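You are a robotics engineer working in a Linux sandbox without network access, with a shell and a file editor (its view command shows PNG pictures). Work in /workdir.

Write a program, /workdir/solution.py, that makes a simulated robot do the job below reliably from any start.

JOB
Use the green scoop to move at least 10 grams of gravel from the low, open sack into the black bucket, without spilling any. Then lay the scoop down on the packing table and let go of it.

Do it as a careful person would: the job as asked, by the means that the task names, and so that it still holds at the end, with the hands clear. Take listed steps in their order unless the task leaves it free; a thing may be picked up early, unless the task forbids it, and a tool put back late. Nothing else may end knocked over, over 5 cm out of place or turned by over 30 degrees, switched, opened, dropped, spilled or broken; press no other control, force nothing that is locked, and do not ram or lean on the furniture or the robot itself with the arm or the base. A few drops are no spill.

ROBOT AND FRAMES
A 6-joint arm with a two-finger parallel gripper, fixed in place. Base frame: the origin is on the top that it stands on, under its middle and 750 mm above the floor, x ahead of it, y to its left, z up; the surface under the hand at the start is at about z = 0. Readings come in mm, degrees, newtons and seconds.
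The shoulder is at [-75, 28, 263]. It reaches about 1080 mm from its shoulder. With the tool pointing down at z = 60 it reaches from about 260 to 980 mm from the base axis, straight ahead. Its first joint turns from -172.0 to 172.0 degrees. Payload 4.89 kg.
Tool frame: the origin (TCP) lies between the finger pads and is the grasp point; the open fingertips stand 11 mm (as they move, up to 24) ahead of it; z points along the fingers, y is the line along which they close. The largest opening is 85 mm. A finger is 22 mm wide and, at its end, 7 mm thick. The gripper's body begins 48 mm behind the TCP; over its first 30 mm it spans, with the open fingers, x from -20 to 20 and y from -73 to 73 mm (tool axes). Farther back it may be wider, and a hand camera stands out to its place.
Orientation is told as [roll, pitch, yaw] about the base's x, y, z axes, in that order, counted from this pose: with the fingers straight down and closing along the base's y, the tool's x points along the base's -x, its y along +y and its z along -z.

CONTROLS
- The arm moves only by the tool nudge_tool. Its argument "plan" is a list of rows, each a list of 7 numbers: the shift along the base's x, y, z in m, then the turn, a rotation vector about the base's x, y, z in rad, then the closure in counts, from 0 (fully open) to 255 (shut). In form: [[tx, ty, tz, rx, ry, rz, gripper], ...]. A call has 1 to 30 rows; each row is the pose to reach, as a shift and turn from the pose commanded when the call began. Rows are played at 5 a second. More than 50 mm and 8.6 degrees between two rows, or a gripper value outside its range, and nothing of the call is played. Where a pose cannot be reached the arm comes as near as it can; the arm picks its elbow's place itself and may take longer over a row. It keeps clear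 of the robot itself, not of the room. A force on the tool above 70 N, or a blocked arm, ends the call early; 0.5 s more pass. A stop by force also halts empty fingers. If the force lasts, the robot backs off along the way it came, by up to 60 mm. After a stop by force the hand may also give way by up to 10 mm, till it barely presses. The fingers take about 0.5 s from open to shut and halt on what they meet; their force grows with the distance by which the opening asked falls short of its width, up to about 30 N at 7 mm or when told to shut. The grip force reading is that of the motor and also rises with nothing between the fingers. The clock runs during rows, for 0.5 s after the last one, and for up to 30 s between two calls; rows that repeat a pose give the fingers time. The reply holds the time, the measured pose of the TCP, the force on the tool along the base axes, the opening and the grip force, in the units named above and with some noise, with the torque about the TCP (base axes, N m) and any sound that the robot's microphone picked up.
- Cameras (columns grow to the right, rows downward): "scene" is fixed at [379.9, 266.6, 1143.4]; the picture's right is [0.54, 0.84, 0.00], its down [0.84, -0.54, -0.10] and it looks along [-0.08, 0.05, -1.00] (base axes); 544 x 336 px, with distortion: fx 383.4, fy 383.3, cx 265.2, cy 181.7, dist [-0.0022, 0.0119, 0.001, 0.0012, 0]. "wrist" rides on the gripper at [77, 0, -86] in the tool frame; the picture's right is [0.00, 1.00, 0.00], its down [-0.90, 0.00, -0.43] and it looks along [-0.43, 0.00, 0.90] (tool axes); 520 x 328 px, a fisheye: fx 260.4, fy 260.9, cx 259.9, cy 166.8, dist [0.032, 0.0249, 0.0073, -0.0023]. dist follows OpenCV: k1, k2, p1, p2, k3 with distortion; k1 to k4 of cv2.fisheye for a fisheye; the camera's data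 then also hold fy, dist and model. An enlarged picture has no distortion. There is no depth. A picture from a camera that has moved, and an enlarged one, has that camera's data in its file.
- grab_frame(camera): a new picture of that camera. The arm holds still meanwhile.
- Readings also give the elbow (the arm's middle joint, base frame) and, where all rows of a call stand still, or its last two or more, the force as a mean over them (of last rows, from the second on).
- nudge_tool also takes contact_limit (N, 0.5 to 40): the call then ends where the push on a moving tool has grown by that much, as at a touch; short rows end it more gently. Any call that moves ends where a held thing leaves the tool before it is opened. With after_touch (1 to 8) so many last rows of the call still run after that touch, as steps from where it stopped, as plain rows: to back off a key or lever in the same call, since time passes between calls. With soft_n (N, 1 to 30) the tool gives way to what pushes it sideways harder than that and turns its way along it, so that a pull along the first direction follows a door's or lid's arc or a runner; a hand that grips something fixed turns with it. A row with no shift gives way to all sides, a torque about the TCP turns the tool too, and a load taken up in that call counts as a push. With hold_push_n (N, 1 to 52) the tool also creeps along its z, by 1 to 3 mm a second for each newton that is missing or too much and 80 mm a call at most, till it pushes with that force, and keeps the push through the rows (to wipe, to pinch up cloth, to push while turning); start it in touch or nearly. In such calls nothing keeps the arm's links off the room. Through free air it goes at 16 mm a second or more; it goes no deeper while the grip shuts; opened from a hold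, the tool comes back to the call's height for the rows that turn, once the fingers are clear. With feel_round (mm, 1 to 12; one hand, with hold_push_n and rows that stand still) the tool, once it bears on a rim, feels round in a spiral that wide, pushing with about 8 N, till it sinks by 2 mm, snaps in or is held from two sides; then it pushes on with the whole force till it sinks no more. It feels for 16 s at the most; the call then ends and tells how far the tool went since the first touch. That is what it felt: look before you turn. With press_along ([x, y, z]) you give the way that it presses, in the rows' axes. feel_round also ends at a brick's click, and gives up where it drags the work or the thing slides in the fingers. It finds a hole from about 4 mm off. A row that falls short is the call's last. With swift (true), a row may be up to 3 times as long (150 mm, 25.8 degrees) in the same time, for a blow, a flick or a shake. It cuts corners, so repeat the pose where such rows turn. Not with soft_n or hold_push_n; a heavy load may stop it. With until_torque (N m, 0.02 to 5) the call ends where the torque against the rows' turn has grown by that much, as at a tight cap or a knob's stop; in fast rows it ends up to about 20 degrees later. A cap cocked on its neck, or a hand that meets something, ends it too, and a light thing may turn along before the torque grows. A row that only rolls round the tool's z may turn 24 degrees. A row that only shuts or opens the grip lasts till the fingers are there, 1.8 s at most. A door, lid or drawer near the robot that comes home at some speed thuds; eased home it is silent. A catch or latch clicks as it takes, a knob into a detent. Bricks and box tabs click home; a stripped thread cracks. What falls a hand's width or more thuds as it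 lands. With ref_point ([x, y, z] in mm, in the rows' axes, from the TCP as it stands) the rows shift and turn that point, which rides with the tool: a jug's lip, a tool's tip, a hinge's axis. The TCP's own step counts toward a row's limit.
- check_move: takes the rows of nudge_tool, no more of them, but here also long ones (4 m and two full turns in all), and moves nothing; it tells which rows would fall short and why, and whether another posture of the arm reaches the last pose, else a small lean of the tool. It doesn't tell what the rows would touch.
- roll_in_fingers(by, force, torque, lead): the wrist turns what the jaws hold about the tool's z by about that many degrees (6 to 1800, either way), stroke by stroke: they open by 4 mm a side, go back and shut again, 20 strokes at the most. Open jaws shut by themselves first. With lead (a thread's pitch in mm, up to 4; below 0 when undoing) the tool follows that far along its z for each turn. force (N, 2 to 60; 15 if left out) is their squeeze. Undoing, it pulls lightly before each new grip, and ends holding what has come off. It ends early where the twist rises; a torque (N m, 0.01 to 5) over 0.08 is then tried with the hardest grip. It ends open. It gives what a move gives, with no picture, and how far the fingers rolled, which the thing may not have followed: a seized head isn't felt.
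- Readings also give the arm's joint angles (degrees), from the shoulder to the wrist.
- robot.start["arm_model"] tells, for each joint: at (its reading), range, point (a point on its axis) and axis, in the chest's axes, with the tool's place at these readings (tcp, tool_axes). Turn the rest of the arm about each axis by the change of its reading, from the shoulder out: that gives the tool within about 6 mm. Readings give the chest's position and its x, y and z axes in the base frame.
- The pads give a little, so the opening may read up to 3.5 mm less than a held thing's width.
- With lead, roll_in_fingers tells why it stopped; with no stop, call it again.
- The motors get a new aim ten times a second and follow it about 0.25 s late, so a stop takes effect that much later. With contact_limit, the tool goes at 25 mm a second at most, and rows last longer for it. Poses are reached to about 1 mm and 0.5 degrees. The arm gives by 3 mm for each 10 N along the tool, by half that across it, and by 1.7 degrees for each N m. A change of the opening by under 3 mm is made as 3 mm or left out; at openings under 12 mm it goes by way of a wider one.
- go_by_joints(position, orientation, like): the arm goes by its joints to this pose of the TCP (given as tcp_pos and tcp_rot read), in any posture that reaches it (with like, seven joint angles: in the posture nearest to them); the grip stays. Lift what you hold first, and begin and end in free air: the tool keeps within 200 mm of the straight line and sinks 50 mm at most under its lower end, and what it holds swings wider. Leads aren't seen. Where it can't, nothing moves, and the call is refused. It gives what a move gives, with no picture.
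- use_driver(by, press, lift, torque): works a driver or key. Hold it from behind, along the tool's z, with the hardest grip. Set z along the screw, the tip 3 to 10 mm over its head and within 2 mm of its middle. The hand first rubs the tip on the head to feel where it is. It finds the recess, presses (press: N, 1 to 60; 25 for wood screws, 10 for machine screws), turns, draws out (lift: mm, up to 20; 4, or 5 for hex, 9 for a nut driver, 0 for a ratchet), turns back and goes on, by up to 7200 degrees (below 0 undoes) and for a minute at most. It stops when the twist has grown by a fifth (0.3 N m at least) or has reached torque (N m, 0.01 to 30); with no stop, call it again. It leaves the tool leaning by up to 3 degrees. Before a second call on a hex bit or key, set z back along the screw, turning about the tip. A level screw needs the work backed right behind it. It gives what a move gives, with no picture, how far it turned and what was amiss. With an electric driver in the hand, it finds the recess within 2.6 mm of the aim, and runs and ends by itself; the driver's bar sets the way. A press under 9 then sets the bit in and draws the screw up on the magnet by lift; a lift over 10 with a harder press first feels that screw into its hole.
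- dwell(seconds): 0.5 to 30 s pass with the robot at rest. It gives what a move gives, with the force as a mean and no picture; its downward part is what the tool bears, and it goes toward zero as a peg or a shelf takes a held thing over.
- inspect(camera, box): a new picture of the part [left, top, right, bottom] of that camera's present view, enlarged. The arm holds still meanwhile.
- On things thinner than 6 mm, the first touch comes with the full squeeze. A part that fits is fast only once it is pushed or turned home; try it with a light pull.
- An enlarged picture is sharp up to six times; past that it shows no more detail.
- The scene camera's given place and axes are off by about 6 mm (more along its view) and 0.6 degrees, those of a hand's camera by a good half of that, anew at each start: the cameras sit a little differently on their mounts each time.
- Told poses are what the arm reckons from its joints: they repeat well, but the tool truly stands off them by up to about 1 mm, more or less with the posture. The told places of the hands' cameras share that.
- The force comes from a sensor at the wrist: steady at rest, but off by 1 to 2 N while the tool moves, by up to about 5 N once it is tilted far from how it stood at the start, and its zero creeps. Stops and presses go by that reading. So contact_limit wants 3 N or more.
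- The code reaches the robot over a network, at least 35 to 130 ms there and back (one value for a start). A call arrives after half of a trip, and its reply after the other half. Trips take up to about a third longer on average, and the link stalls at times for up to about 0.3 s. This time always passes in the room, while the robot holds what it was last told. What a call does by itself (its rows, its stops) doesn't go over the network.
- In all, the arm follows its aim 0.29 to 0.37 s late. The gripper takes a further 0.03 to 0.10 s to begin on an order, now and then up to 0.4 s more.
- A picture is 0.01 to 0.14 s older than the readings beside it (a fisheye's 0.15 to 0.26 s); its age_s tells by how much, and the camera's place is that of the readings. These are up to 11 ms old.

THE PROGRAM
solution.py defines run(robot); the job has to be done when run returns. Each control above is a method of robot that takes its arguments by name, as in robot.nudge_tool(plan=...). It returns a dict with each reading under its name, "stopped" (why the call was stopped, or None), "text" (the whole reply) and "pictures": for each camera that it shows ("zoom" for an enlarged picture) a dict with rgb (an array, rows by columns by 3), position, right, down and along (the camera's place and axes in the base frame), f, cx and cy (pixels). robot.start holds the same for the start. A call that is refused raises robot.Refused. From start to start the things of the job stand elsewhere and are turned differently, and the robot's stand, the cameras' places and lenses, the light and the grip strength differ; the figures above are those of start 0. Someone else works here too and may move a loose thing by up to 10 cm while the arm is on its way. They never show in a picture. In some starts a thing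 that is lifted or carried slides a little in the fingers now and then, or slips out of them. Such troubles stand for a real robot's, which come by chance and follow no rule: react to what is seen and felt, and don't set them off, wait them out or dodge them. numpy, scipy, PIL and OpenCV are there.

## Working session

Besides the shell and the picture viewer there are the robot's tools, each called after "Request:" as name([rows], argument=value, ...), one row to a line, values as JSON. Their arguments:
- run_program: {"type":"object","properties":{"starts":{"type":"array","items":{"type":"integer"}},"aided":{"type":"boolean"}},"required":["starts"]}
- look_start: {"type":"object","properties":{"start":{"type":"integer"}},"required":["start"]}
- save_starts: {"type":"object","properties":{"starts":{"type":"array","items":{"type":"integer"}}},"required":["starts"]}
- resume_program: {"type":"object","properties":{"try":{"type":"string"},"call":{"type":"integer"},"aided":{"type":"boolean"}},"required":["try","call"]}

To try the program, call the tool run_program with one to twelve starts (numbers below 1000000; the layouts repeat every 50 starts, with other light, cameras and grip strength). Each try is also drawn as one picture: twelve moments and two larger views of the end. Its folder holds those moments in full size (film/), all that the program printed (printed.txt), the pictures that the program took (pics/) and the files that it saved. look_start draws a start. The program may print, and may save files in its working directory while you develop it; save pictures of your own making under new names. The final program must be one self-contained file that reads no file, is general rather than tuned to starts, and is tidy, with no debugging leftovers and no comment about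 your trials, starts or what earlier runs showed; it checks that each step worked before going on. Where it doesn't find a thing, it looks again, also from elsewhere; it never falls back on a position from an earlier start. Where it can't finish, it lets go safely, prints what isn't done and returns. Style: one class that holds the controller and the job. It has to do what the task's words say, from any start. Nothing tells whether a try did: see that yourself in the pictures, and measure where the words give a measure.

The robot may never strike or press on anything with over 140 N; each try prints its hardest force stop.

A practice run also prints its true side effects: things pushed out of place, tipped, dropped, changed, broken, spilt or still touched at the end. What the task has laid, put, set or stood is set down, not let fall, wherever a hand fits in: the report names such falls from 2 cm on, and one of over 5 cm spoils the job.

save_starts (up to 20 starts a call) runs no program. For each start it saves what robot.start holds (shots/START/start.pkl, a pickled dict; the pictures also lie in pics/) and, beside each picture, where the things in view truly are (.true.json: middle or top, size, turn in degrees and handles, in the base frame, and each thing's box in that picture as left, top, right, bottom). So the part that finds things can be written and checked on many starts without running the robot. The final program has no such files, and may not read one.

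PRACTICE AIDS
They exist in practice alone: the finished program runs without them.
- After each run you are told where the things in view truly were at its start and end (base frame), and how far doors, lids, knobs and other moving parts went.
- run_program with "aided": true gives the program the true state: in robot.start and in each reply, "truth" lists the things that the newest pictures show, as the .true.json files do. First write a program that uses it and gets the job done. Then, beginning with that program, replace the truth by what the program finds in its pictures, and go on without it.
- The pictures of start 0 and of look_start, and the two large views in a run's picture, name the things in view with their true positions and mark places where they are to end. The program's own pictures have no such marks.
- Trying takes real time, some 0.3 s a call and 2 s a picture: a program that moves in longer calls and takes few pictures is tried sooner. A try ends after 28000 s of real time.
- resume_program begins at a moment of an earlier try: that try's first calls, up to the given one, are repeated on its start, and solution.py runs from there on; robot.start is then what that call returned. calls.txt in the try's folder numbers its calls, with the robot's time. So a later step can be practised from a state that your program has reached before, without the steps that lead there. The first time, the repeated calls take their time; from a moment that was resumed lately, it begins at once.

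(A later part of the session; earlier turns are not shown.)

Request:
run_program(starts=[4,15,16,17,18,19,20,21,22,37], aided=true)

```text
start 4: the program ran to its end; ended at 236 s after 159 calls; force stops 0; side effects: none; picture: runs/018_start4/film.png
truly, at the start (base frame, mm): plastic scoop middle [27.0, 443.0, 21.0], turned 68.0 degrees; open gravel sack middle [566.0, 413.0, 68.0], turned -90.0 degrees; bucket middle [267.0, 291.0, 105.0], turned 171.0 degrees; packing table top top [294.0, -68.0, 0.0], turned -90.0 degrees; bucket handle middle [284.0, 395.0, 184.0], turned to 93.0 degrees (shut 93.0, open -93.0); right near flap middle [320.0, 736.0, 200.0], turned to 0.1 degrees (shut 90.0, open 0.0)
truly, at the end (base frame, mm): plastic scoop middle [157.0, 537.0, 21.0], turned 76.0 degrees; open gravel sack middle [566.0, 413.0, 68.0], turned -90.0 degrees; bucket middle [267.0, 292.0, 105.0], turned 171.0 degrees; packing table top top [294.0, -68.0, 0.0], turned -90.0 degrees; bucket handle middle [283.0, 397.0, 184.0], turned to 93.0 degrees (shut 93.0, open -93.0); right near flap middle [320.0, 736.0, 200.0], turned to 0.1 degrees (shut 90.0, open 0.0); right lower flap middle [366.0, 737.0, 197.0], turned to 0.0 degrees (shut 90.0, open 0.0); tape roll middle [337.0, 644.0, 46.0], turned to -0.0 degrees (shut 0.0, open 360.0); tape dispenser middle [319.0, 641.0, 27.0], turned -79.0 degrees; box near wall middle [319.0, 808.0, 200.0], turned to -0.0 degrees (shut 0.0, open 90.0); twisted tape scrap middle [165.0, 718.0, 3.0], turned -112.0 degrees; top flat box middle [365.0, 808.0, 197.0], turned -89.0 degrees
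truly, parts that move: bucket handle turns from 93 (shut) to -93 (open) degrees: 93 at the start, 93 to 93 on the way, 93 at the end; right near flap turns from 90 (shut) to 0 (open) degrees: 0.1 at the start, 0.1 to 0.1 on the way, 0.1 at the end; right lower flap turns from 90 (shut) to 0 (open) degrees: 0 at the start, 0 to 0 on the way, 0 at the end; right upper flap turns from 90 (shut) to 0 (open) degrees: 0.4 at the start, 0.4 to 0.4 on the way, 0.4 at the end; right far flap turns from 90 (shut) to 0 (open) degrees: 0 at the start, 0 to 0 on the way, 0 at the end; box near wall turns from 0 (shut) to 90 (open) degrees: -0 at the start, -0 to -0 on the way, -0 at the end; tape roll turns from 0 (shut) to 360 (open) degrees: -0 at the start, -0 to -0 on the way, -0 at the end; on/off key slides from 0 (shut) to 2 (open) mm: -0 at the start, -0 to -0 on the way, -0 at the end
STOP take_scoop out of reach 27.4 [8.9, 403.5, 344.8] [-0.1, 0.1, -111.6] [0.2, 0.2, -0.1] [-0.02, 0.02, -0.04] 61.9 0.0
Trouble: a move ended early (out of reach).
STOP take_scoop stopped in row 5: the arm was blocked; the commanded pose is now the measured one 50.5 [68.8, 398.1, 34.4] [0.0, 0.0, -101.0] [0.2, -0.1, 0.9] [0.02, 0.03, 0.01] 61.9 0.1
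LOST lay_down stopped in row 16: the held thing left the tool; the commanded pose is now the measured one 171.2 [116.3, 407.7, 91.7] [0.1, -0.2, -83.5] [0.4, -0.2, 0.2] [0.04, 0.04, 0.0] 0.0 29.1
Trouble: the scoop has left the fingers.
loads ['33.7'] digs 1 delivered 73.5

start 15: the program ran to its end; ended at 189 s after 134 calls; force stops 0; side effects: bucket was pushed out of place; picture: runs/018_start15/film.png
truly, at the start (base frame, mm): plastic scoop middle [60.0, 425.0, 21.0], turned 53.0 degrees; open gravel sack middle [566.0, 463.0, 68.0], turned -90.0 degrees; bucket middle [300.0, 310.0, 105.0], turned -90.0 degrees; packing table top top [294.0, -18.0, 0.0], turned -90.0 degrees; bucket handle middle [194.0, 310.0, 184.0], turned to 93.0 degrees (shut 93.0, open -93.0); sack collar middle [659.0, 464.0, 166.0], its own corners [[567.0, 616.0, 131.0], [566.0, 314.0, 131.0], [694.0, 382.0, 226.0], [692.0, 563.0, 211.0]], 18% lying open; small glass tank middle [628.0, 228.0, 83.0], turned -90.0 degrees; polythene bag middle [410.0, 86.0, 35.0]; polythene bag middle [404.0, 86.0, 32.0]; polythene bag middle [406.0, 90.0, 28.0]; polythene bag pack middle [407.0, 90.0, 20.0], turned -91.0 degrees; right near flap middle [320.0, 786.0, 200.0], turned to 0.1 degrees (shut 90.0, open 0.0)
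truly, at the end (base frame, mm): plastic scoop middle [62.0, 423.0, 21.0], turned 53.0 degrees; open gravel sack middle [566.0, 463.0, 68.0], turned -90.0 degrees; bucket middle [331.0, 265.0, 105.0], turned -73.0 degrees; packing table top top [294.0, -18.0, 0.0], turned -90.0 degrees; bucket handle middle [230.0, 234.0, 184.0], turned to 93.0 degrees (shut 93.0, open -93.0)
truly, parts that move: bucket handle turns from 93 (shut) to -93 (open) degrees: 93 at the start, 93 to 93 on the way, 93 at the end; right near flap turns from 90 (shut) to 0 (open) degrees: 0.1 at the start, 0.1 to 0.1 on the way, 0.1 at the end; right upper flap turns from 90 (shut) to 0 (open) degrees: 0.4 at the start, 0.4 to 0.4 on the way, 0.4 at the end; right lower flap turns from 90 (shut) to 0 (open) degrees: 0 at the start, 0 to 0 on the way, 0 at the end; right far flap turns from 90 (shut) to 0 (open) degrees: 0 at the start, 0 to 0 on the way, 0 at the end; tape roll turns from 0 (shut) to 360 (open) degrees: -0 at the start, -0 to -0 on the way, -0 at the end; on/off key slides from 0 (shut) to 2 (open) mm: -0 at the start, -0 to -0 on the way, -0 at the end; tare key slides from 0 (shut) to 2 (open) mm: -0 at the start, -0 to -0 on the way, -0 at the end
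STOP lay_down out of reach 160.7 [76.7, 467.4, 411.6] [-2.2, 25.0, -147.1] [0.0, 0.5, -0.8] [-0.1, 0.03, -0.06] 35.3 36.5
Trouble: a move ended early (out of reach).
STOP lay_down out of reach 186.5 [23.8, 371.7, 220.4] [0.0, 10.1, -126.9] [-0.6, -0.4, 0.0] [0.06, -0.1, -0.01] 62.3 0.1
Trouble: a move ended early (out of reach).
STOP  out of reach 187.5 [23.8, 371.5, 221.2] [0.0, 10.1, -126.9] [-0.9, -0.7, 0.0] [0.08, -0.12, 0.0] 62.3 0.0
Trouble: a move ended early (out of reach).
STOP  out of reach 188.5 [23.8, 371.5, 221.2] [0.0, 10.1, -126.9] [-0.9, -0.9, -0.1] [0.11, -0.12, 0.01] 62.3 0.0
Trouble: a move ended early (out of reach).
Not done: the scoop was not seen lying on the table.
loads ['35.0'] digs 2 delivered 91.5

start 16: the program ran to its end; ended at 21 s after 71 calls; force stops 0; side effects: none; picture: runs/018_start16/film.png
truly, at the start (base frame, mm): plastic scoop middle [42.0, 372.0, 21.0], turned 93.0 degrees; open gravel sack middle [566.0, 463.0, 68.0], turned -90.0 degrees; bucket middle [300.0, 310.0, 105.0], turned -90.0 degrees; packing table top top [294.0, -18.0, 0.0], turned -90.0 degrees; bucket handle middle [194.0, 310.0, 184.0], turned to 93.0 degrees (shut 93.0, open -93.0); sack collar middle [659.0, 464.0, 166.0], its own corners [[567.0, 616.0, 131.0], [566.0, 314.0, 131.0], [694.0, 382.0, 226.0], [692.0, 563.0, 211.0]], 18% lying open; small glass tank middle [628.0, 228.0, 83.0], turned -90.0 degrees
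truly, at the end (base frame, mm): plastic scoop middle [42.0, 372.0, 21.0], turned 93.0 degrees; open gravel sack middle [566.0, 463.0, 68.0], turned -90.0 degrees; bucket middle [300.0, 310.0, 105.0], turned -90.0 degrees; packing table top top [294.0, -18.0, 0.0], turned -90.0 degrees; bucket handle middle [194.0, 310.0, 184.0], turned to 93.0 degrees (shut 93.0, open -93.0)
truly, parts that move: bucket handle turns from 93 (shut) to -93 (open) degrees: 93 at the start, 93 to 93 on the way, 93 at the end; right upper flap turns from 90 (shut) to 0 (open) degrees: 0.4 at the start, 0.4 to 0.4 on the way, 0.4 at the end; right lower flap turns from 90 (shut) to 0 (open) degrees: 0 at the start, 0 to 0 on the way, 0 at the end; right near flap turns from 90 (shut) to 0 (open) degrees: 0.1 at the start, 0.1 to 0.1 on the way, 0.1 at the end; right far flap turns from 90 (shut) to 0 (open) degrees: 0 at the start, 0 to 0 on the way, 0 at the end
Trouble: the scoop's handle is out of reach.
Trouble: the scoop's handle is out of reach.
Trouble: the scoop's handle is out of reach.
Trouble: the scoop's handle is out of reach.
Not done: less than 10 g of gravel was seen in the bucket.
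Not done: the scoop was not seen lying on the table.
loads [] digs 0 delivered 0.0

start 17: the program ran to its end; ended at 159 s after 97 calls; force stops 0; side effects: none; picture: runs/018_start17/film.png
truly, at the start (base frame, mm): plastic scoop middle [132.0, 567.0, 21.0], turned 104.0 degrees; open gravel sack middle [566.0, 464.0, 68.0], turned -90.0 degrees; bucket middle [300.0, 310.0, 105.0], turned -90.0 degrees; packing table top top [294.0, -17.0, 0.0], turned -90.0 degrees; bucket handle middle [194.0, 310.0, 184.0], turned to 93.0 degrees (shut 93.0, open -93.0); right near flap middle [320.0, 786.0, 200.0], turned to 0.1 degrees (shut 90.0, open 0.0); right lower flap middle [366.0, 787.0, 197.0], turned to 0.0 degrees (shut 90.0, open 0.0)
truly, at the end (base frame, mm): plastic scoop middle [128.0, 567.0, 21.0], turned 105.0 degrees; open gravel sack middle [566.0, 464.0, 68.0], turned -90.0 degrees; bucket middle [299.0, 309.0, 105.0], turned -90.0 degrees; packing table top top [294.0, -17.0, 0.0], turned -90.0 degrees; bucket handle middle [193.0, 310.0, 184.0], turned to 93.0 degrees (shut 93.0, open -93.0); tape strip middle [278.0, 683.0, 52.0], turned -79.0 degrees; right near flap middle [320.0, 786.0, 200.0], turned to 0.1 degrees (shut 90.0, open 0.0); right lower flap middle [366.0, 787.0, 197.0], turned to 0.0 degrees (shut 90.0, open 0.0); tape roll middle [337.0, 694.0, 46.0], turned to -0.0 degrees (shut 0.0, open 360.0); tape dispenser middle [319.0, 691.0, 27.0], turned -79.0 degrees; twisted tape scrap middle [165.0, 768.0, 3.0], turned -112.0 degrees
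truly, parts that move: bucket handle turns from 93 (shut) to -93 (open) degrees: 93 at the start, 93 to 93 on the way, 93 at the end; right near flap turns from 90 (shut) to 0 (open) degrees: 0.1 at the start, 0.1 to 0.1 on the way, 0.1 at the end; right lower flap turns from 90 (shut) to 0 (open) degrees: 0 at the start, 0 to 0 on the way, 0 at the end; tape roll turns from 0 (shut) to 360 (open) degrees: -0 at the start, -0 to -0 on the way, -0 at the end; right upper flap turns from 90 (shut) to 0 (open) degrees: 0.4 at the start, 0.4 to 0.4 on the way, 0.4 at the end; right far flap turns from 90 (shut) to 0 (open) degrees: 0 at the start, 0 to 0 on the way, 0 at the end; box near wall turns from 0 (shut) to 90 (open) degrees: -0 at the start, -0 to -0 on the way, -0 at the end; left near flap turns from 90 (shut) to 0 (open) degrees: 0.1 at the start, 0.1 to 0.1 on the way, 0.1 at the end
loads ['32.1'] digs 2 delivered 61.5

start 18: the program ran to its end; ended at 24 s after 67 calls; force stops 0; side effects: none; picture: runs/018_start18/film.png
truly, at the start (base frame, mm): plastic scoop middle [120.0, 375.0, 21.0], turned 82.0 degrees; open gravel sack middle [566.0, 464.0, 68.0], turned -90.0 degrees; bucket middle [300.0, 310.0, 105.0], turned -90.0 degrees; packing table top top [294.0, -17.0, 0.0], turned -90.0 degrees; bucket handle middle [194.0, 310.0, 184.0], turned to 93.0 degrees (shut 93.0, open -93.0); right near flap middle [320.0, 786.0, 200.0], turned to 0.1 degrees (shut 90.0, open 0.0); right lower flap middle [366.0, 787.0, 197.0], turned to 0.0 degrees (shut 90.0, open 0.0)
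truly, at the end (base frame, mm): plastic scoop middle [120.0, 375.0, 21.0], turned 82.0 degrees; open gravel sack middle [566.0, 464.0, 68.0], turned -90.0 degrees; bucket middle [300.0, 310.0, 105.0], turned -90.0 degrees; packing table top top [294.0, -17.0, 0.0], turned -90.0 degrees; bucket handle middle [194.0, 310.0, 184.0], turned to 93.0 degrees (shut 93.0, open -93.0); right near flap middle [320.0, 786.0, 200.0], turned to 0.1 degrees (shut 90.0, open 0.0); tape roll middle [337.0, 694.0, 46.0], turned to -0.0 degrees (shut 0.0, open 360.0)
truly, parts that move: bucket handle turns from 93 (shut) to -93 (open) degrees: 93 at the start, 93 to 93 on the way, 93 at the end; right near flap turns from 90 (shut) to 0 (open) degrees: 0.1 at the start, 0.1 to 0.1 on the way, 0.1 at the end; right lower flap turns from 90 (shut) to 0 (open) degrees: 0 at the start, 0 to 0 on the way, 0 at the end; right upper flap turns from 90 (shut) to 0 (open) degrees: 0.4 at the start, 0.4 to 0.4 on the way, 0.4 at the end; right far flap turns from 90 (shut) to 0 (open) degrees: 0 at the start, 0 to 0 on the way, 0 at the end; tape roll turns from 0 (shut) to 360 (open) degrees: -0 at the start, -0 to -0 on the way, -0 at the end
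Trouble: the scoop's handle is out of reach.
Trouble: the scoop's handle is out of reach.
Trouble: the scoop's handle is out of reach.
Trouble: the scoop's handle is out of reach.
Not done: less than 10 g of gravel was seen in the bucket.
Not done: the scoop was not seen lying on the table.
loads [] digs 0 delivered 0.0

start 19: the program ran to its end; ended at 22 s after 67 calls; force stops 0; side effects: none; picture: runs/018_start19/film.png
truly, at the start (base frame, mm): plastic scoop middle [87.0, 360.0, 21.0], turned 111.0 degrees; open gravel sack middle [566.0, 463.0, 68.0], turned -90.0 degrees; bucket middle [300.0, 310.0, 105.0], turned -90.0 degrees; packing table top top [294.0, -18.0, 0.0], turned -90.0 degrees; bucket handle middle [194.0, 310.0, 184.0], turned to 93.0 degrees (shut 93.0, open -93.0); right near flap middle [320.0, 786.0, 200.0], turned to 0.1 degrees (shut 90.0, open 0.0); right lower flap middle [366.0, 787.0, 197.0], turned to 0.0 degrees (shut 90.0, open 0.0)
truly, at the end (base frame, mm): plastic scoop middle [87.0, 360.0, 21.0], turned 111.0 degrees; open gravel sack middle [566.0, 463.0, 68.0], turned -90.0 degrees; bucket middle [300.0, 310.0, 105.0], turned -90.0 degrees; packing table top top [294.0, -18.0, 0.0], turned -90.0 degrees; bucket handle middle [194.0, 310.0, 184.0], turned to 93.0 degrees (shut 93.0, open -93.0)
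truly, parts that move: bucket handle turns from 93 (shut) to -93 (open) degrees: 93 at the start, 93 to 93 on the way, 93 at the end; right near flap turns from 90 (shut) to 0 (open) degrees: 0.1 at the start, 0.1 to 0.1 on the way, 0.1 at the end; right lower flap turns from 90 (shut) to 0 (open) degrees: 0 at the start, 0 to 0 on the way, 0 at the end; right upper flap turns from 90 (shut) to 0 (open) degrees: 0.4 at the start, 0.4 to 0.4 on the way, 0.4 at the end; right far flap turns from 90 (shut) to 0 (open) degrees: 0 at the start, 0 to 0 on the way, 0 at the end
Trouble: the scoop's handle is out of reach.
Trouble: the scoop's handle is out of reach.
Trouble: the scoop's handle is out of reach.
Trouble: the scoop's handle is out of reach.
Not done: less than 10 g of gravel was seen in the bucket.
Not done: the scoop was not seen lying on the table.
loads [] digs 0 delivered 0.0

start 20: the program ran to its end; ended at 161 s after 810 calls; force stops 0; side effects: none; picture: runs/018_start20/film.png
truly, at the start (base frame, mm): plastic scoop middle [31.0, 414.0, 21.0], turned 13.0 degrees; open gravel sack middle [566.0, 414.0, 68.0], turned -90.0 degrees; bucket middle [300.0, 260.0, 105.0], turned -90.0 degrees; packing table top top [294.0, -67.0, 0.0], turned -90.0 degrees; small glass tank middle [628.0, 178.0, 83.0], turned -90.0 degrees; sack collar middle [659.0, 414.0, 166.0], its own corners [[567.0, 566.0, 131.0], [566.0, 264.0, 131.0], [694.0, 332.0, 226.0], [692.0, 514.0, 211.0]], 18% lying open; small glass tank middle [640.0, 63.0, 83.0], turned -90.0 degrees; bucket handle middle [194.0, 260.0, 184.0], turned to 93.0 degrees (shut 93.0, open -93.0); polythene bag middle [410.0, 36.0, 35.0]; polythene bag middle [404.0,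 36.0, 32.0]; polythene bag middle [406.0, 40.0, 28.0]; polythene bag pack middle [407.0, 40.0, 20.0], turned -91.0 degrees; polythene bag pack middle [387.0, 53.0, 7.0], turned -91.0 degrees
truly, at the end (base frame, mm): plastic scoop middle [32.0, 416.0, 21.0], turned 12.0 degrees; open gravel sack middle [566.0, 414.0, 68.0], turned -90.0 degrees; bucket middle [300.0, 260.0, 105.0], turned -90.0 degrees; packing table top top [294.0, -67.0, 0.0], turned -90.0 degrees; bucket handle middle [194.0, 260.0, 184.0], turned to 93.0 degrees (shut 93.0, open -93.0)
truly, parts that move: bucket handle turns from 93 (shut) to -93 (open) degrees: 93 at the start, 93 to 93 on the way, 93 at the end; right upper flap turns from 90 (shut) to 0 (open) degrees: 0.4 at the start, 0.4 to 0.4 on the way, 0.4 at the end; right lower flap turns from 90 (shut) to 0 (open) degrees: 0 at the start, 0 to 0 on the way, 0 at the end; right near flap turns from 90 (shut) to 0 (open) degrees: 0.1 at the start, 0.1 to 0.1 on the way, 0.1 at the end; right far flap turns from 90 (shut) to 0 (open) degrees: 0 at the start, 0 to 0 on the way, 0 at the end; tape roll turns from 0 (shut) to 360 (open) degrees: -0 at the start, -0 to -0 on the way, -0 at the end
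STOP take_scoop out of reach 33.4 [-15.2, 405.7, 303.6] [-0.1, 25.0, -166.8] [0.7, -1.5, -1.9] [0.19, 0.0, 0.11] 35.1 26.9
Trouble: a move ended early (out of reach).
Trouble: a pose is out of reach.
Trouble: a pose is out of reach.
Trouble: a pose is out of reach.
Trouble: there is no free place for the scoop.
STOP  out of reach 160.6 [-14.8, 405.7, 303.1] [0.2, 24.8, -166.6] [0.6, -1.2, -1.2] [0.16, 0.0, 0.1] 61.6 0.0
Trouble: a move ended early (out of reach).
Not done: less than 10 g of gravel was seen in the bucket.
Not done: the scoop was not seen lying on the table.
loads [] digs 0 delivered 0.0

start 21: the program ran to its end; ended at 149 s after 99 calls; force stops 0; side effects: none; picture: runs/018_start21/film.png
truly, at the start (base frame, mm): plastic scoop middle [126.0, 593.0, 21.0], turned -125.0 degrees; open gravel sack middle [566.0, 464.0, 68.0], turned -90.0 degrees; bucket middle [300.0, 310.0, 105.0], turned -90.0 degrees; packing table top top [294.0, -17.0, 0.0], turned -90.0 degrees; small glass tank middle [640.0, 113.0, 83.0], turned -90.0 degrees; small glass tank middle [628.0, 228.0, 83.0], turned -90.0 degrees; polythene bag middle [410.0, 86.0, 35.0]; polythene bag middle [404.0, 86.0, 32.0]; sack collar middle [659.0, 464.0, 166.0], its own corners [[567.0, 616.0, 131.0], [566.0, 314.0, 131.0], [694.0, 382.0, 226.0], [692.0, 564.0, 211.0]], 18% lying open; polythene bag middle [406.0, 90.0, 28.0]; polythene bag pack middle [407.0, 90.0, 20.0], turned -91.0 degrees; sewn gravel sack middle [586.0, -169.0, 195.0], turned -97.0 degrees; polythene bag pack middle [387.0, 103.0, 7.0], turned -91.0 degrees
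truly, at the end (base frame, mm): plastic scoop middle [130.0, 592.0, 21.0], turned -126.0 degrees; open gravel sack middle [566.0, 464.0, 68.0], turned -90.0 degrees; bucket middle [300.0, 310.0, 105.0], turned -90.0 degrees; packing table top top [294.0, -17.0, 0.0], turned -90.0 degrees; right near flap middle [320.0, 786.0, 200.0], turned to 0.1 degrees (shut 90.0, open 0.0); right lower flap middle [366.0, 787.0, 197.0], turned to 0.0 degrees (shut 90.0, open 0.0); tape roll middle [337.0, 694.0, 46.0], turned to -0.0 degrees (shut 0.0, open 360.0); tape dispenser middle [319.0, 691.0, 27.0], turned -79.0 degrees; twisted tape scrap middle [165.0, 768.0, 3.0], turned -112.0 degrees; bucket handle middle [194.0, 310.0, 184.0], turned to 93.0 degrees (shut 93.0, open -93.0); flat cardboard box middle [423.0, 855.0, 192.0], turned -91.0 degrees; flat cardboard box middle [415.0, 854.0, 167.0], turned -90.0 degrees; flat cardboard box middle [417.0, 858.0, 173.0], turned -89.0 degrees; right upper flap middle [482.0, 788.0, 200.0], turned to 0.4 degrees (shut 90.0, open 0.0); flat cardboard box middle [423.0, 856.0, 160.0], turned -89.0 degrees; flat cardboard box middle [403.0, 857.0, 122.0], turned -90.0 degrees
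truly, parts that move: bucket handle turns from 93 (shut) to -93 (open) degrees: 93 at the start, 93 to 93 on the way, 93 at the end; right upper flap turns from 90 (shut) to 0 (open) degrees: 0.4 at the start, 0.4 to 0.4 on the way, 0.4 at the end; right lower flap turns from 90 (shut) to 0 (open) degrees: 0 at the start, 0 to 0 on the way, 0 at the end; right near flap turns from 90 (shut) to 0 (open) degrees: 0.1 at the start, 0.1 to 0.1 on the way, 0.1 at the end; right far flap turns from 90 (shut) to 0 (open) degrees: 0 at the start, 0 to 0 on the way, 0 at the end; box near wall turns from 0 (shut) to 90 (open) degrees: -0 at the start, -0 to -0 on the way, -0 at the end; tape roll turns from 0 (shut) to 360 (open) degrees: -0 at the start, -0 to -0 on the way, -0 at the end; left near flap turns from 90 (shut) to 0 (open) degrees: 0.1 at the start, 0.1 to 0.1 on the way, 0.1 at the end
STOP pour out of reach 93.9 [273.8, 177.2, 317.0] [-0.2, 50.4, -101.8] [1.0, -0.1, -3.2] [0.31, -0.06, 0.04] 35.2 23.1
Trouble: a move ended early (out of reach).
loads ['46.6'] digs 1 delivered 88.5

start 22: the program ran to its end; ended at 350 s after 231 calls; force stops 0; side effects: none; picture: runs/018_start22/film.png
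truly, at the start (base frame, mm): plastic scoop middle [169.0, 596.0, 21.0], turned 100.0 degrees; open gravel sack middle [566.0, 463.0, 68.0], turned -90.0 degrees; bucket middle [300.0, 310.0, 105.0], turned -90.0 degrees; packing table top top [294.0, -18.0, 0.0], turned -90.0 degrees; bucket handle middle [194.0, 310.0, 184.0], turned to 93.0 degrees (shut 93.0, open -93.0); sack collar middle [659.0, 464.0, 166.0], its own corners [[567.0, 616.0, 131.0], [566.0, 314.0, 131.0], [694.0, 382.0, 226.0], [692.0, 563.0, 211.0]], 18% lying open
truly, at the end (base frame, mm): plastic scoop middle [169.0, 596.0, 21.0], turned 100.0 degrees; open gravel sack middle [566.0, 463.0, 68.0], turned -90.0 degrees; bucket middle [300.0, 310.0, 105.0], turned -90.0 degrees; bucket handle middle [194.0, 310.0, 184.0], turned to 93.0 degrees (shut 93.0, open -93.0); tape strip middle [278.0, 683.0, 52.0], turned -79.0 degrees; right near flap middle [320.0, 786.0, 200.0], turned to 0.1 degrees (shut 90.0, open 0.0); tape roll middle [337.0, 694.0, 46.0], turned to -0.0 degrees (shut 0.0, open 360.0); right lower flap middle [366.0, 787.0, 197.0], turned to 0.0 degrees (shut 90.0, open 0.0); tape dispenser middle [319.0, 691.0, 27.0], turned -79.0 degrees; box near wall middle [319.0, 858.0, 200.0], turned to -0.0 degrees (shut 0.0, open 90.0); twisted tape scrap middle [165.0, 768.0, 3.0], turned -112.0 degrees; right upper flap middle [482.0, 788.0, 200.0], turned to 0.4 degrees (shut 90.0, open 0.0); paper slip middle [436.0, 694.0, 5.0], its own corners [[400.0, 710.0, 5.0], [415.0, 661.0, 5.0], [472.0, 678.0, 5.0], [457.0, 728.0, 4.0]], 100% lying open; flat cardboard box middle [423.0, 855.0, 192.0], turned -91.0 degrees; flat cardboard box middle [415.0, 854.0, 167.0],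 turned -90.0 degrees; flat cardboard box middle [420.0, 858.0, 186.0], turned -89.0 degrees
truly, parts that move: bucket handle turns from 93 (shut) to -93 (open) degrees: 93 at the start, 93 to 93 on the way, 93 at the end; right upper flap turns from 90 (shut) to 0 (open) degrees: 0.4 at the start, 0.4 to 0.4 on the way, 0.4 at the end; right lower flap turns from 90 (shut) to 0 (open) degrees: 0 at the start, 0 to 0 on the way, 0 at the end; right near flap turns from 90 (shut) to 0 (open) degrees: 0.1 at the start, 0.1 to 0.1 on the way, 0.1 at the end; right far flap turns from 90 (shut) to 0 (open) degrees: 0 at the start, 0 to 0 on the way, 0 at the end; box near wall turns from 0 (shut) to 90 (open) degrees: -0 at the start, -0 to -0 on the way, -0 at the end; tape roll turns from 0 (shut) to 360 (open) degrees: -0 at the start, -0 to -0 on the way, -0 at the end; left near flap turns from 90 (shut) to 0 (open) degrees: 0.1 at the start, 0.1 to 0.1 on the way, 0.1 at the end
Trouble: the scoop could not be gripped.
Trouble: the scoop could not be gripped.
Trouble: the scoop could not be gripped.
Trouble: the scoop could not be gripped.
Not done: less than 10 g of gravel was seen in the bucket.
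Not done: the scoop was not seen lying on the table.
loads [] digs 0 delivered 0.0

start 37: the program ran to its end; ended at 131 s after 84 calls; force stops 0; side effects: none; picture: runs/018_start37/film.png
truly, at the start (base frame, mm): plastic scoop middle [314.0, 224.0, 21.0], turned -111.0 degrees; open gravel sack middle [728.0, -72.0, 68.0], turned -135.0 degrees; bucket middle [441.0, 28.0, 105.0], turned 130.0 degrees; packing table top top [196.0, -220.0, 0.0], turned -135.0 degrees; bucket handle middle [521.0, 96.0, 184.0], turned to 93.0 degrees (shut 93.0, open -93.0)
truly, at the end (base frame, mm): plastic scoop middle [313.0, 223.0, 21.0], turned -111.0 degrees; open gravel sack middle [728.0, -72.0, 68.0], turned -135.0 degrees; bucket middle [441.0, 28.0, 105.0], turned 130.0 degrees; packing table top top [196.0, -220.0, 0.0], turned -135.0 degrees; bucket handle middle [521.0, 96.0, 184.0], turned to 93.0 degrees (shut 93.0, open -93.0)
truly, parts that move: bucket handle turns from 93 (shut) to -93 (open) degrees: 93 at the start, 93 to 93 on the way, 93 at the end; right upper flap turns from 90 (shut) to 0 (open) degrees: 0.4 at the start, 0.4 to 0.4 on the way, 0.4 at the end; right far flap turns from 90 (shut) to 0 (open) degrees: 0 at the start, 0 to 0 on the way, 0 at the end; right near flap turns from 90 (shut) to 0 (open) degrees: 0.1 at the start, 0.1 to 0.1 on the way, 0.1 at the end; tape roll turns from 0 (shut) to 360 (open) degrees: -0 at the start, -0 to -0 on the way, -0 at the end; right lower flap turns from 90 (shut) to 0 (open) degrees: 0 at the start, 0 to 0 on the way, 0 at the end; box near wall turns from 0 (shut) to 90 (open) degrees: -0 at the start, -0 to -0 on the way, -0 at the end
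loads ['32.6'] digs 1 delivered 73.5
```

```bash
cd /workdir; wc -l dev/core.py; sed -n 1,420p dev/core.py
```

```text
1120 dev/core.py
"""Scoop gravel from the open sack into the black bucket, then lay the scoop down.

Lengths are in mm and angles in degrees. A pose is the row
[x, y, z, heading, pitch, roll]: the place of the TCP and the attitude of the scoop
(or of the empty hand, whose camera side faces the heading). Pitch is nose-down.
"""
from itertools import takewhile

import cv2
import numpy as np
from scipy.optimize import least_squares
from scipy.spatial.transform import Rotation

# The scoop's frame: origin on the table under its middle, x towards the lip, z up.
# Bowl sections: x, half width and height of the rim, half width and height of the floor.
BOWL = np.array([[-11, 28, 42, 20, 21], [-6, 33, 42, 25, 7], [5, 38, 42, 30, 1],
                 [25, 42, 41, 31, 0], [55, 42, 40, 31, 0], [80, 42, 37, 31, 0],
                 [100, 41, 30, 31, 0], [114, 40, 22, 30, 0], [127, 36, 7, 30, 3]], float)
NECK = [(-10, 20), (-28, 13)]
HANDLE = [(-20, 13), (-111, 16), (-119, 14), (-125, 8), (-127, 0)]
HANDLE_HEIGHTS = (35, 42)
GRIP_POINT = np.array([-46.0, 0.0, 34.0])
LIP = np.array([126.0, 0.0, 2.0])
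HANDLE_OPENINGS = (24.0, 42.0)

# Under load the scoop turns in the fingers until, at this lean, its handle rests on the palm.
SEATED_LEAN = 57.0
GRIP_LEANS = (25, 18, 10, 0)
# For [grip point, yaw, lean, roll]: how far a new grip may be off, and how far the jaws let it slide.
GRIP_TOLERANCE = np.array([14.0, 8.0, 12.0, 6.0, 6.0, 8.0])
GRIP_PLAY = np.array([80.0, 2.0, 45.0, 4.5, 80.0, 3.5])

BUCKET_HEIGHT, BUCKET_RADIUS = 210.0, 107.5
GRAVEL_LEVEL_GUESS = 120.0
STONE_GRAMS, STONE_AREA = 1.5, 45.0
WANTED_GRAMS, AIMED_GRAMS = 10.0, 22.0

# The lip's way while pouring: distance past the bucket's middle, height, pitch.
# The last stones leave the bowl only well past the vertical.
POUR_PATH = [(45, 290, 0), (45, 236, 12), (25, 226, 32), (0, 180, 60),
             (-15, 165, 90), (-25, 172, 110), (-30, 185, 128)]

OPEN, HALF_OPEN, SHUT = 0, 70, 255
LOOK_HEIGHT = 380.0
CARRY_HEIGHT = 310.0

# Speeds: mm and degrees per row.
FAST, STEADY, GENTLE, CREEP = (44, 7.5), (30, 6), (18, 4), (5, 2.5)

HAND_DOWN = np.diag([1.0, -1.0, -1.0])
UP = np.array([0.0, 0.0, 1.0])
# Spheres (tool frame x, y, z, radius) that cover the gripper, its camera and the last link.
HAND_SPHERES = np.array([[0, 37, 4, 14], [0, -37, 4, 14], [0, 42, -28, 19], [0, -42, -28, 19],
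                         [0, 50, -62, 21], [0, -50, -62, 21], [0, 0, -80, 40], [0, 0, -120, 42],
                         [0, 0, -160, 42], [0, 0, -200, 44], [0, 0, -242, 50], [0, 0, -270, 45],
                         [77, 0, -88, 28], [48, 0, -100, 20]], float)
# What bounds the fingers in the wrist camera's view while they hold the handle.
FINGER_CORNERS = np.array([[11, 0, 24], [11, -35, -14], [11, 35, -14]], float)


# ---------------------------------------------------------------------------- geometry

def attitude(angles):
    """Rotation matrices for [heading, pitch, roll]; the pitch may go past the vertical."""
    return Rotation.from_euler("ZXY", np.asarray(angles, float)[..., [0, 2, 1]], degrees=True).as_matrix()


def direction(heading):
    return np.array([np.cos(np.radians(heading)), np.sin(np.radians(heading)), 0.0])


def bearing(vector):
    return np.degrees(np.arctan2(vector[..., 1], vector[..., 0]))


def wrapped(angle):
    return (angle + 180.0) % 360.0 - 180.0


def between(poses, count):
    """A path with more poses filled in."""
    return np.vstack([np.linspace(a, b, count) for a, b in zip(poses, poses[1:])])


def raised(pose, height):
    """The same pose at another height."""
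    return np.r_[pose[:2], height, pose[3:]]


def tool_pose(reading):
    turn = Rotation.from_euler("xyz", reading["tcp_rot"], degrees=True).as_matrix()
    return np.array(reading["tcp_pos"], float), turn @ np.diag([-1.0, 1.0, -1.0])


def level_grid(centre, half, step, height):
    """A square grid of points in a level plane; rows run along x, columns along y."""
    span = np.arange(-half, half + step / 2, step)
    x, y = np.meshgrid(centre[0] + span, centre[1] + span, indexing="ij")
    return np.stack([x, y, np.full_like(x, height)], -1)


def scoop_parts():
    """The scoop as convex point sets: two walls, floor with back, neck and handle."""
    side = np.array([[[x, rim_y, rim_z], [x, floor_y, floor_z],
                      [x, 0.75 * rim_y + 0.25 * floor_y, 0.3 * rim_z + 0.7 * floor_z]]
                     for x, rim_y, rim_z, floor_y, floor_z in BOWL])
    mirror = np.array([1.0, -1.0, 1.0])
    wall = side.reshape(-1, 3)
    halves = [np.vstack([side[:, 1], side[:4].reshape(-1, 3)])]
    halves += [np.array([[x, y, z] for x, y in outline for z in HANDLE_HEIGHTS], float)
               for outline in (NECK, HANDLE)]
    return [wall, wall * mirror] + [np.vstack([half, half * mirror]) for half in halves]


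SCOOP_PARTS = scoop_parts()
SCOOP_POINTS = np.vstack(SCOOP_PARTS)


# ---------------------------------------------------------------------------- cameras

def camera_axes(picture):
    u, _, vt = np.linalg.svd(np.array([picture["right"], picture["down"], picture["along"]], float))
    return u @ vt


def lens(picture):
    focal = np.array([picture["f"], picture.get("fy", picture["f"])], float)
    middle = np.array([picture["cx"], picture["cy"]], float)
    return focal, middle, np.array(picture.get("dist", np.zeros(5)), float)


def fisheye_gain(angle, k):
    return np.polyval([k[3], k[2], k[1], k[0], 1.0], angle * angle)


def project(picture, points):
    """Pixels of base-frame points; those far outside the view get a negative pixel."""
    focal, middle, k = lens(picture)
    x, y, z = np.moveaxis((points - picture["position"]) @ camera_axes(picture).T, -1, 0)
    off_axis = np.maximum(np.hypot(x, y), 1e-9)
    angle = np.arctan2(off_axis, z)
    if picture.get("model") == "fisheye":
        scale = angle * fisheye_gain(angle, k) / off_axis
        flat, limit = np.stack([x * scale, y * scale], -1), 1.4
    else:
        x, y = x / np.maximum(z, 1.0), y / np.maximum(z, 1.0)
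        r2 = x * x + y * y
        gain = np.polyval([k[4], k[1], k[0], 1.0], r2)
        flat, limit = np.stack([x * gain + 2 * k[2] * x * y + k[3] * (r2 + 2 * x * x),
                                y * gain + 2 * k[3] * x * y + k[2] * (r2 + 2 * y * y)], -1), 1.1
    return np.where((angle < limit)[..., None], flat * focal + middle, -10.0)


def sight_lines(picture, pixels):
    """Unit directions, in the camera's own axes, of an array of pixels."""
    focal, middle, k = lens(picture)
    flat = (np.asarray(pixels, float) - middle) / focal
    if picture.get("model") == "fisheye":
        radius = np.maximum(np.linalg.norm(flat, axis=1), 1e-9)
        angle = radius
        for _ in range(10):
            angle = radius / fisheye_gain(angle, k)
        return np.c_[flat * (np.sin(angle) / radius)[:, None], np.cos(angle)]
    lines = np.c_[cv2.undistortPoints(flat[:, None], np.eye(3), k)[:, 0], np.ones(len(flat))]
    return lines / np.linalg.norm(lines, axis=1, keepdims=True)


def rectify(picture, grid):
    """The picture as it lies on a grid of points, and which of the points are in view."""
    pixels = project(picture, grid).astype(np.float32)
    seen = ((pixels > 1) & (pixels < np.array(picture["rgb"].shape[1::-1]) - 2)).all(-1)
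    if "hidden" in picture:
        seen &= cv2.remap(picture["hidden"], pixels, None, cv2.INTER_NEAREST) == 0
    flat = cv2.remap(picture["rgb"].astype(np.float32), pixels, None, cv2.INTER_LINEAR,
                     borderMode=cv2.BORDER_REPLICATE)
    return flat, seen


def blur(image, sigma):
    return cv2.GaussianBlur(image.astype(np.float32), (0, 0), sigma)


def white_level(picture):
    return np.percentile(picture["rgb"].mean(2), 90)


def peak(score):
    return np.unravel_index(np.argmax(score), score.shape)


# ---------------------------------------------------------------------------- finding things

def green_tint(rgb):
    """Greenness, by a measure that a warm or cool colour cast leaves alone."""
    return np.log(rgb + 8) @ [-1, 2, -1]


def green_mask(picture):
    rgb = blur(picture["rgb"], 0.7)
    tint = green_tint(rgb)
    mask = (tint > 0.22) & (tint < 0.75) & (rgb @ [-1, 2, -1] > 13) & (rgb[..., 1] > 0.9 * rgb[..., 2])
    return cv2.morphologyEx(mask.astype(np.uint8), cv2.MORPH_CLOSE, np.ones((3, 3), np.uint8))


def green_blobs(picture, least_width=1):
    brush = cv2.getStructuringElement(cv2.MORPH_ELLIPSE, (least_width, least_width))
    mask = cv2.morphologyEx(green_mask(picture), cv2.MORPH_OPEN, brush)
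    contours, _ = cv2.findContours(mask, cv2.RETR_EXTERNAL, cv2.CHAIN_APPROX_NONE)
    return sorted((c for c in contours if cv2.contourArea(c) > 120), key=cv2.contourArea, reverse=True)


def filled(picture, contour):
    return cv2.drawContours(np.zeros(picture["rgb"].shape[:2], np.uint8), [contour], 0, 1, -1)


def notches(blob):
    """The deep gaps that have the blob to their left and right, as stones in the bowl leave them."""
    spanned = np.maximum.accumulate(blob, 1) & np.maximum.accumulate(blob[:, ::-1], 1)[:, ::-1]
    shallow = np.argmax(blob.any(1)) + 14
    spanned[:shallow] = blob[:shallow]
    return cv2.dilate(spanned - blob, np.ones((3, 3), np.uint8))


def edge_lines(picture, contour, ignored=None):
    """Sight lines along a blob's edge, leaving out where the picture's border cuts it."""
    edge = contour[:, 0].astype(float)
    inside = ((edge > 1) & (edge < np.array(picture["rgb"].shape[1::-1]) - 2)).all(1)
    if ignored is not None:
        inside &= ignored[contour[:, 0, 1], contour[:, 0, 0]] == 0
    tangent = np.roll(edge, -3, 0) - np.roll(edge, 3, 0)
    tangent /= np.linalg.norm(tangent, axis=1, keepdims=True) + 1e-9
    edge = (edge + 0.5 * np.c_[-tangent[:, 1], tangent[:, 0]])[inside]
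    return sight_lines(picture, edge[::max(1, len(edge) // 220)])


def outline_gaps(lines, turn, shift):
    """Signed angles (rad) from sight lines to the outline of a scoop posed in camera axes."""
    flat = lines[:, :2] / lines[:, 2:]
    gaps = []
    for part in SCOOP_PARTS:
        points = part @ turn.T + shift
        points = points[:, :2] / np.maximum(points[:, 2:], 5.0)
        hull = points[cv2.convexHull(points.astype(np.float32), returnPoints=False)[:, 0]]
        sides = np.roll(hull, -1, 0) - hull
        normals = np.c_[sides[:, 1], -sides[:, 0]] / (np.linalg.norm(sides, axis=1, keepdims=True) + 1e-12)
        gaps.append((flat @ normals.T - (hull * normals).sum(1)).max(1))
    return np.min(gaps, 0) * lines[:, 2] ** 1.5


def fit_outline(residuals, guess, bounds=(-np.inf, np.inf)):
    """A robust fit that narrows from coarse to fine; residuals are in pixels."""
    for scale in (12.0, 3.0, 1.0):
        guess = least_squares(residuals, guess, bounds=bounds, loss="cauchy", f_scale=scale, max_nfev=20).x
    return guess


def scoop_silhouette(picture, turn, origin):
    mask = np.zeros(picture["rgb"].shape[:2], np.uint8)
    for part in SCOOP_PARTS:
        pixels = project(picture, part @ turn.T + origin)
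        cv2.fillConvexPoly(mask, cv2.convexHull(np.round(pixels).astype(np.int32)), 1)
    return mask


def find_lying_scoop(picture):
    """The best match of a scoop that lies flat on the table: ([x, y, heading], overlap)."""
    axes, eye = camera_axes(picture), picture["position"]
    best = (None, 0.0)
    for contour in green_blobs(picture)[:4]:
        rays = sight_lines(picture, contour[:, 0]) @ axes
        if rays[:, 2].max() > -0.2:
            continue
        foot = (eye + rays * ((25.0 - eye[2]) / rays[:, 2:]))[:, :2].astype(np.float32)
        moments = cv2.moments(foot)
        if not 4000 < moments["m00"] < 30000:
            continue
        middle = np.array([moments["m10"], moments["m01"]]) / moments["m00"]
        long_way = np.degrees(0.5 * np.arctan2(2 * moments["mu11"], moments["mu20"] - moments["mu02"]))
        blob = filled(picture, contour)
        if np.percentile(picture["rgb"][blob > 0, 1], 60) < 0.55 * white_level(picture):
            continue
        lines = edge_lines(picture, contour)

        def residuals(place):
            origin = np.array([place[0], place[1], 0.0])
            return picture["f"] * outline_gaps(lines, axes @ attitude([place[2], 0, 0]), axes @ (origin - eye))

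        for heading in (long_way, long_way + 180):
            place = fit_outline(residuals, np.r_[middle - 25 * direction(heading)[:2], heading])
            model = scoop_silhouette(picture, attitude([place[2], 0, 0]), np.r_[place[:2], 0])
            overlap = (model & blob).sum() / (model | blob).sum()
            if overlap > best[1]:
                best = (place, overlap)
    return best


def bucket_scores(picture, grid, step):
    """For each grid point, how well a dark disc with the bucket's rim fits around it."""
    image, seen = rectify(picture, grid)
    grey = image.mean(2)
    seen = cv2.erode(seen.astype(np.uint8), np.ones((3, 3), np.uint8))
    slope_x, slope_y = np.gradient(np.log(blur(grey, 2 / step) + 6), step)
    weight = seen / (np.hypot(slope_x, slope_y) + 0.02)
    x, y, _ = np.moveaxis(level_grid((0, 0), 123, step, 0.0), -1, 0)
    radius = np.hypot(x, y) + 1e-3
    ring = np.exp(-((radius - BUCKET_RADIUS) / 5) ** 2)
    ring /= ring.sum()
    disc = (radius < BUCKET_RADIUS - 7) / (radius < BUCKET_RADIUS - 7).sum()

    def spread(values, kernel):
        return cv2.filter2D(values.astype(np.float32), -1, kernel, borderType=cv2.BORDER_CONSTANT)

    least_rim, least_disc = (0.4, 0.1) if "hidden" in picture else (1.0, 0.3)
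    rim = spread(slope_x * weight, ring * x / radius) + spread(slope_y * weight, ring * y / radius)
    dark = spread(np.clip((0.30 - grey / white_level(picture)) / 0.12, 0, 1) * seen, disc)
    return rim / np.maximum(spread(seen, ring), least_rim) * dark / np.maximum(spread(seen, disc), least_disc)


def graininess(picture, grid, step):
    """Strong, greyish, stone-sized texture without a direction; about 0.12 on bare gravel."""
    image, seen = rectify(picture, grid)
    grey = image.mean(2)
    detail = blur(grey, 1.5 / step) - blur(grey, 6 / step)
    slope_x, slope_y = np.gradient(detail)
    xx, yy, xy = (blur(v, 12 / step) for v in (slope_x ** 2, slope_y ** 2, slope_x * slope_y))
    roundness = 1 - np.hypot(xx - yy, 2 * xy) / (xx + yy + 1e-6)
    contrast = blur(np.minimum(np.abs(detail) / (blur(grey, 15 / step) + 25), 0.2), 8 / step)
    colour = blur(np.ptp(image, axis=2), 8 / step) / (blur(grey, 8 / step) + 25)
    return seen * contrast * np.clip(roundness / 0.6, 0, 1) * np.clip((0.4 - colour) / 0.15, 0, 1)


def gravel_candidates(picture):
    """Places that may be the sack's mouth, as (score, point)."""
    grid = level_grid((100, 0), 900, 3, GRAVEL_LEVEL_GUESS)
    score = cv2.blur(graininess(picture, grid, 3), (57, 57))
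    image, seen = rectify(picture, grid)
    found = []
    while score.max() > 0.065:
        best = peak(score)
        distance = np.linalg.norm(grid - grid[best], axis=2)
        grey = image[(distance < 65) & seen].mean(1)
        skew = np.mean((grey - grey.mean()) ** 3) / grey.std() ** 3
        # Crumpled foil is as busy as gravel, but mostly dark with a few bright glints.
        found.append((score[best] * (0.5 if skew > 0.95 else 1.0), grid[best]))
        score[distance < 220] = 0
    return found


def surface_height(pictures, centre):
    """Height of the textured surface at a point, from two views: (height, agreement)."""
    def agreement(height):
        patch = level_grid(centre, 50, 1.25, height)
        a, b = (rectify(picture, patch)[0].mean(2) for picture in pictures)
        a, b = a - blur(a, 6), b - blur(b, 6)
        return (a * b).sum() / (np.sqrt((a * a).sum() * (b * b).sum()) + 1e-6)

    heights = np.arange(20.0, 220.0, 1.5)
    scores = [agreement(height) for height in heights]
    return heights[np.argmax(scores)], max(scores)


def measure_mouth(pictures, guess, base):
    """The sack's mouth from two close views, or None if it is not there."""
    level, agreement = surface_height(pictures, guess)
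    if agreement < 0.25 or not 50 < level < 200:
        return None
    step = 2.0
    grid = level_grid(guess, 300, step, level + 6)
    grain = np.max([graininess(picture, grid, step) for picture in pictures], 0)
    mask = (grain > 0.55 * np.percentile(grain[125:176, 125:176], 75)).astype(np.uint8)
    mask = cv2.morphologyEx(mask, cv2.MORPH_OPEN, cv2.getStructuringElement(cv2.MORPH_ELLIPSE, (35, 35)))
    contours, _ = cv2.findContours(mask, cv2.RETR_EXTERNAL, cv2.CHAIN_APPROX_NONE)
    if not contours:
        return None
    edge = max(contours, key=cv2.contourArea)[:, 0]
    moments = cv2.moments(grid[edge[:, 1], edge[:, 0], :2].astype(np.float32))
    spread, ways = np.linalg.eigh(np.array([[moments["mu20"], moments["mu11"]],
                                            [moments["mu11"], moments["mu02"]]]) / moments["m00"])
    half_depth, half_length = 2 * np.sqrt(spread)
    if half_depth < 70 or half_length < 110:
        return None
    centre = np.array([moments["m10"], moments["m01"]]) / moments["m00"]
    back = ways[:, 0] * np.sign(ways[:, 0] @ (centre - base[:2]))
    return {"centre": np.r_[centre, surface_height(pictures, centre)[0]], "back": bearing(back),
            "half": np.array([half_depth, half_length])}


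def grams_in_bowl(picture, turn, origin):
    """The gravel seen on the floor of a scoop in this pose; a heap counts for less than it is."""
    step = 0.5
    floor = level_grid((62, 0), 45, step, 7.0)[:, 30:-30]
    image, seen = rectify({key: picture[key] for key in picture if key != "hidden"}, floor @ turn.T + origin)
    tint = green_tint(blur(image, 1))
    stony = (tint < min(0.19, 0.55 * np.percentile(tint, 90))) & seen
    stony = cv2.morphologyEx(stony.astype(np.uint8), cv2.MORPH_OPEN, np.ones((5, 5), np.uint8), borderValue=0)
    return STONE_GRAMS * stony.sum() * step ** 2 / STONE_AREA


def grams_in_bucket(picture, bucket):
    """The gravel seen on the bucket's dark bottom, counted stone by stone."""
    grid = level_grid(bucket, 95, 0.5, 8.0)
    image, seen = rectify(picture, grid)
    grey = np.log(blur(image.mean(2), 2) + 6)
    ground = cv2.morphologyEx(grey, cv2.MORPH_OPEN, cv2.getStructuringElement(cv2.MORPH_ELLIPSE, (31, 31)))
    glint = blur(grey - ground, 3)
    tops = (glint == cv2.dilate(glint, np.ones((15, 15), np.uint8))) & (glint > 0.2)
    return STONE_GRAMS * (tops & seen & (np.linalg.norm(grid[..., :2] - bucket[:2], axis=2) < 92)).sum()


# ---------------------------------------------------------------------------- the job

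class GravelJob:
    """The arm's controller and the steps of the job."""

    def __init__(self, robot):
        self.robot = robot
        self.reading = robot.start
        self.position, self.rotation = tool_pose(robot.start)
        self.closure = OPEN
        self.read_arm_model()
```

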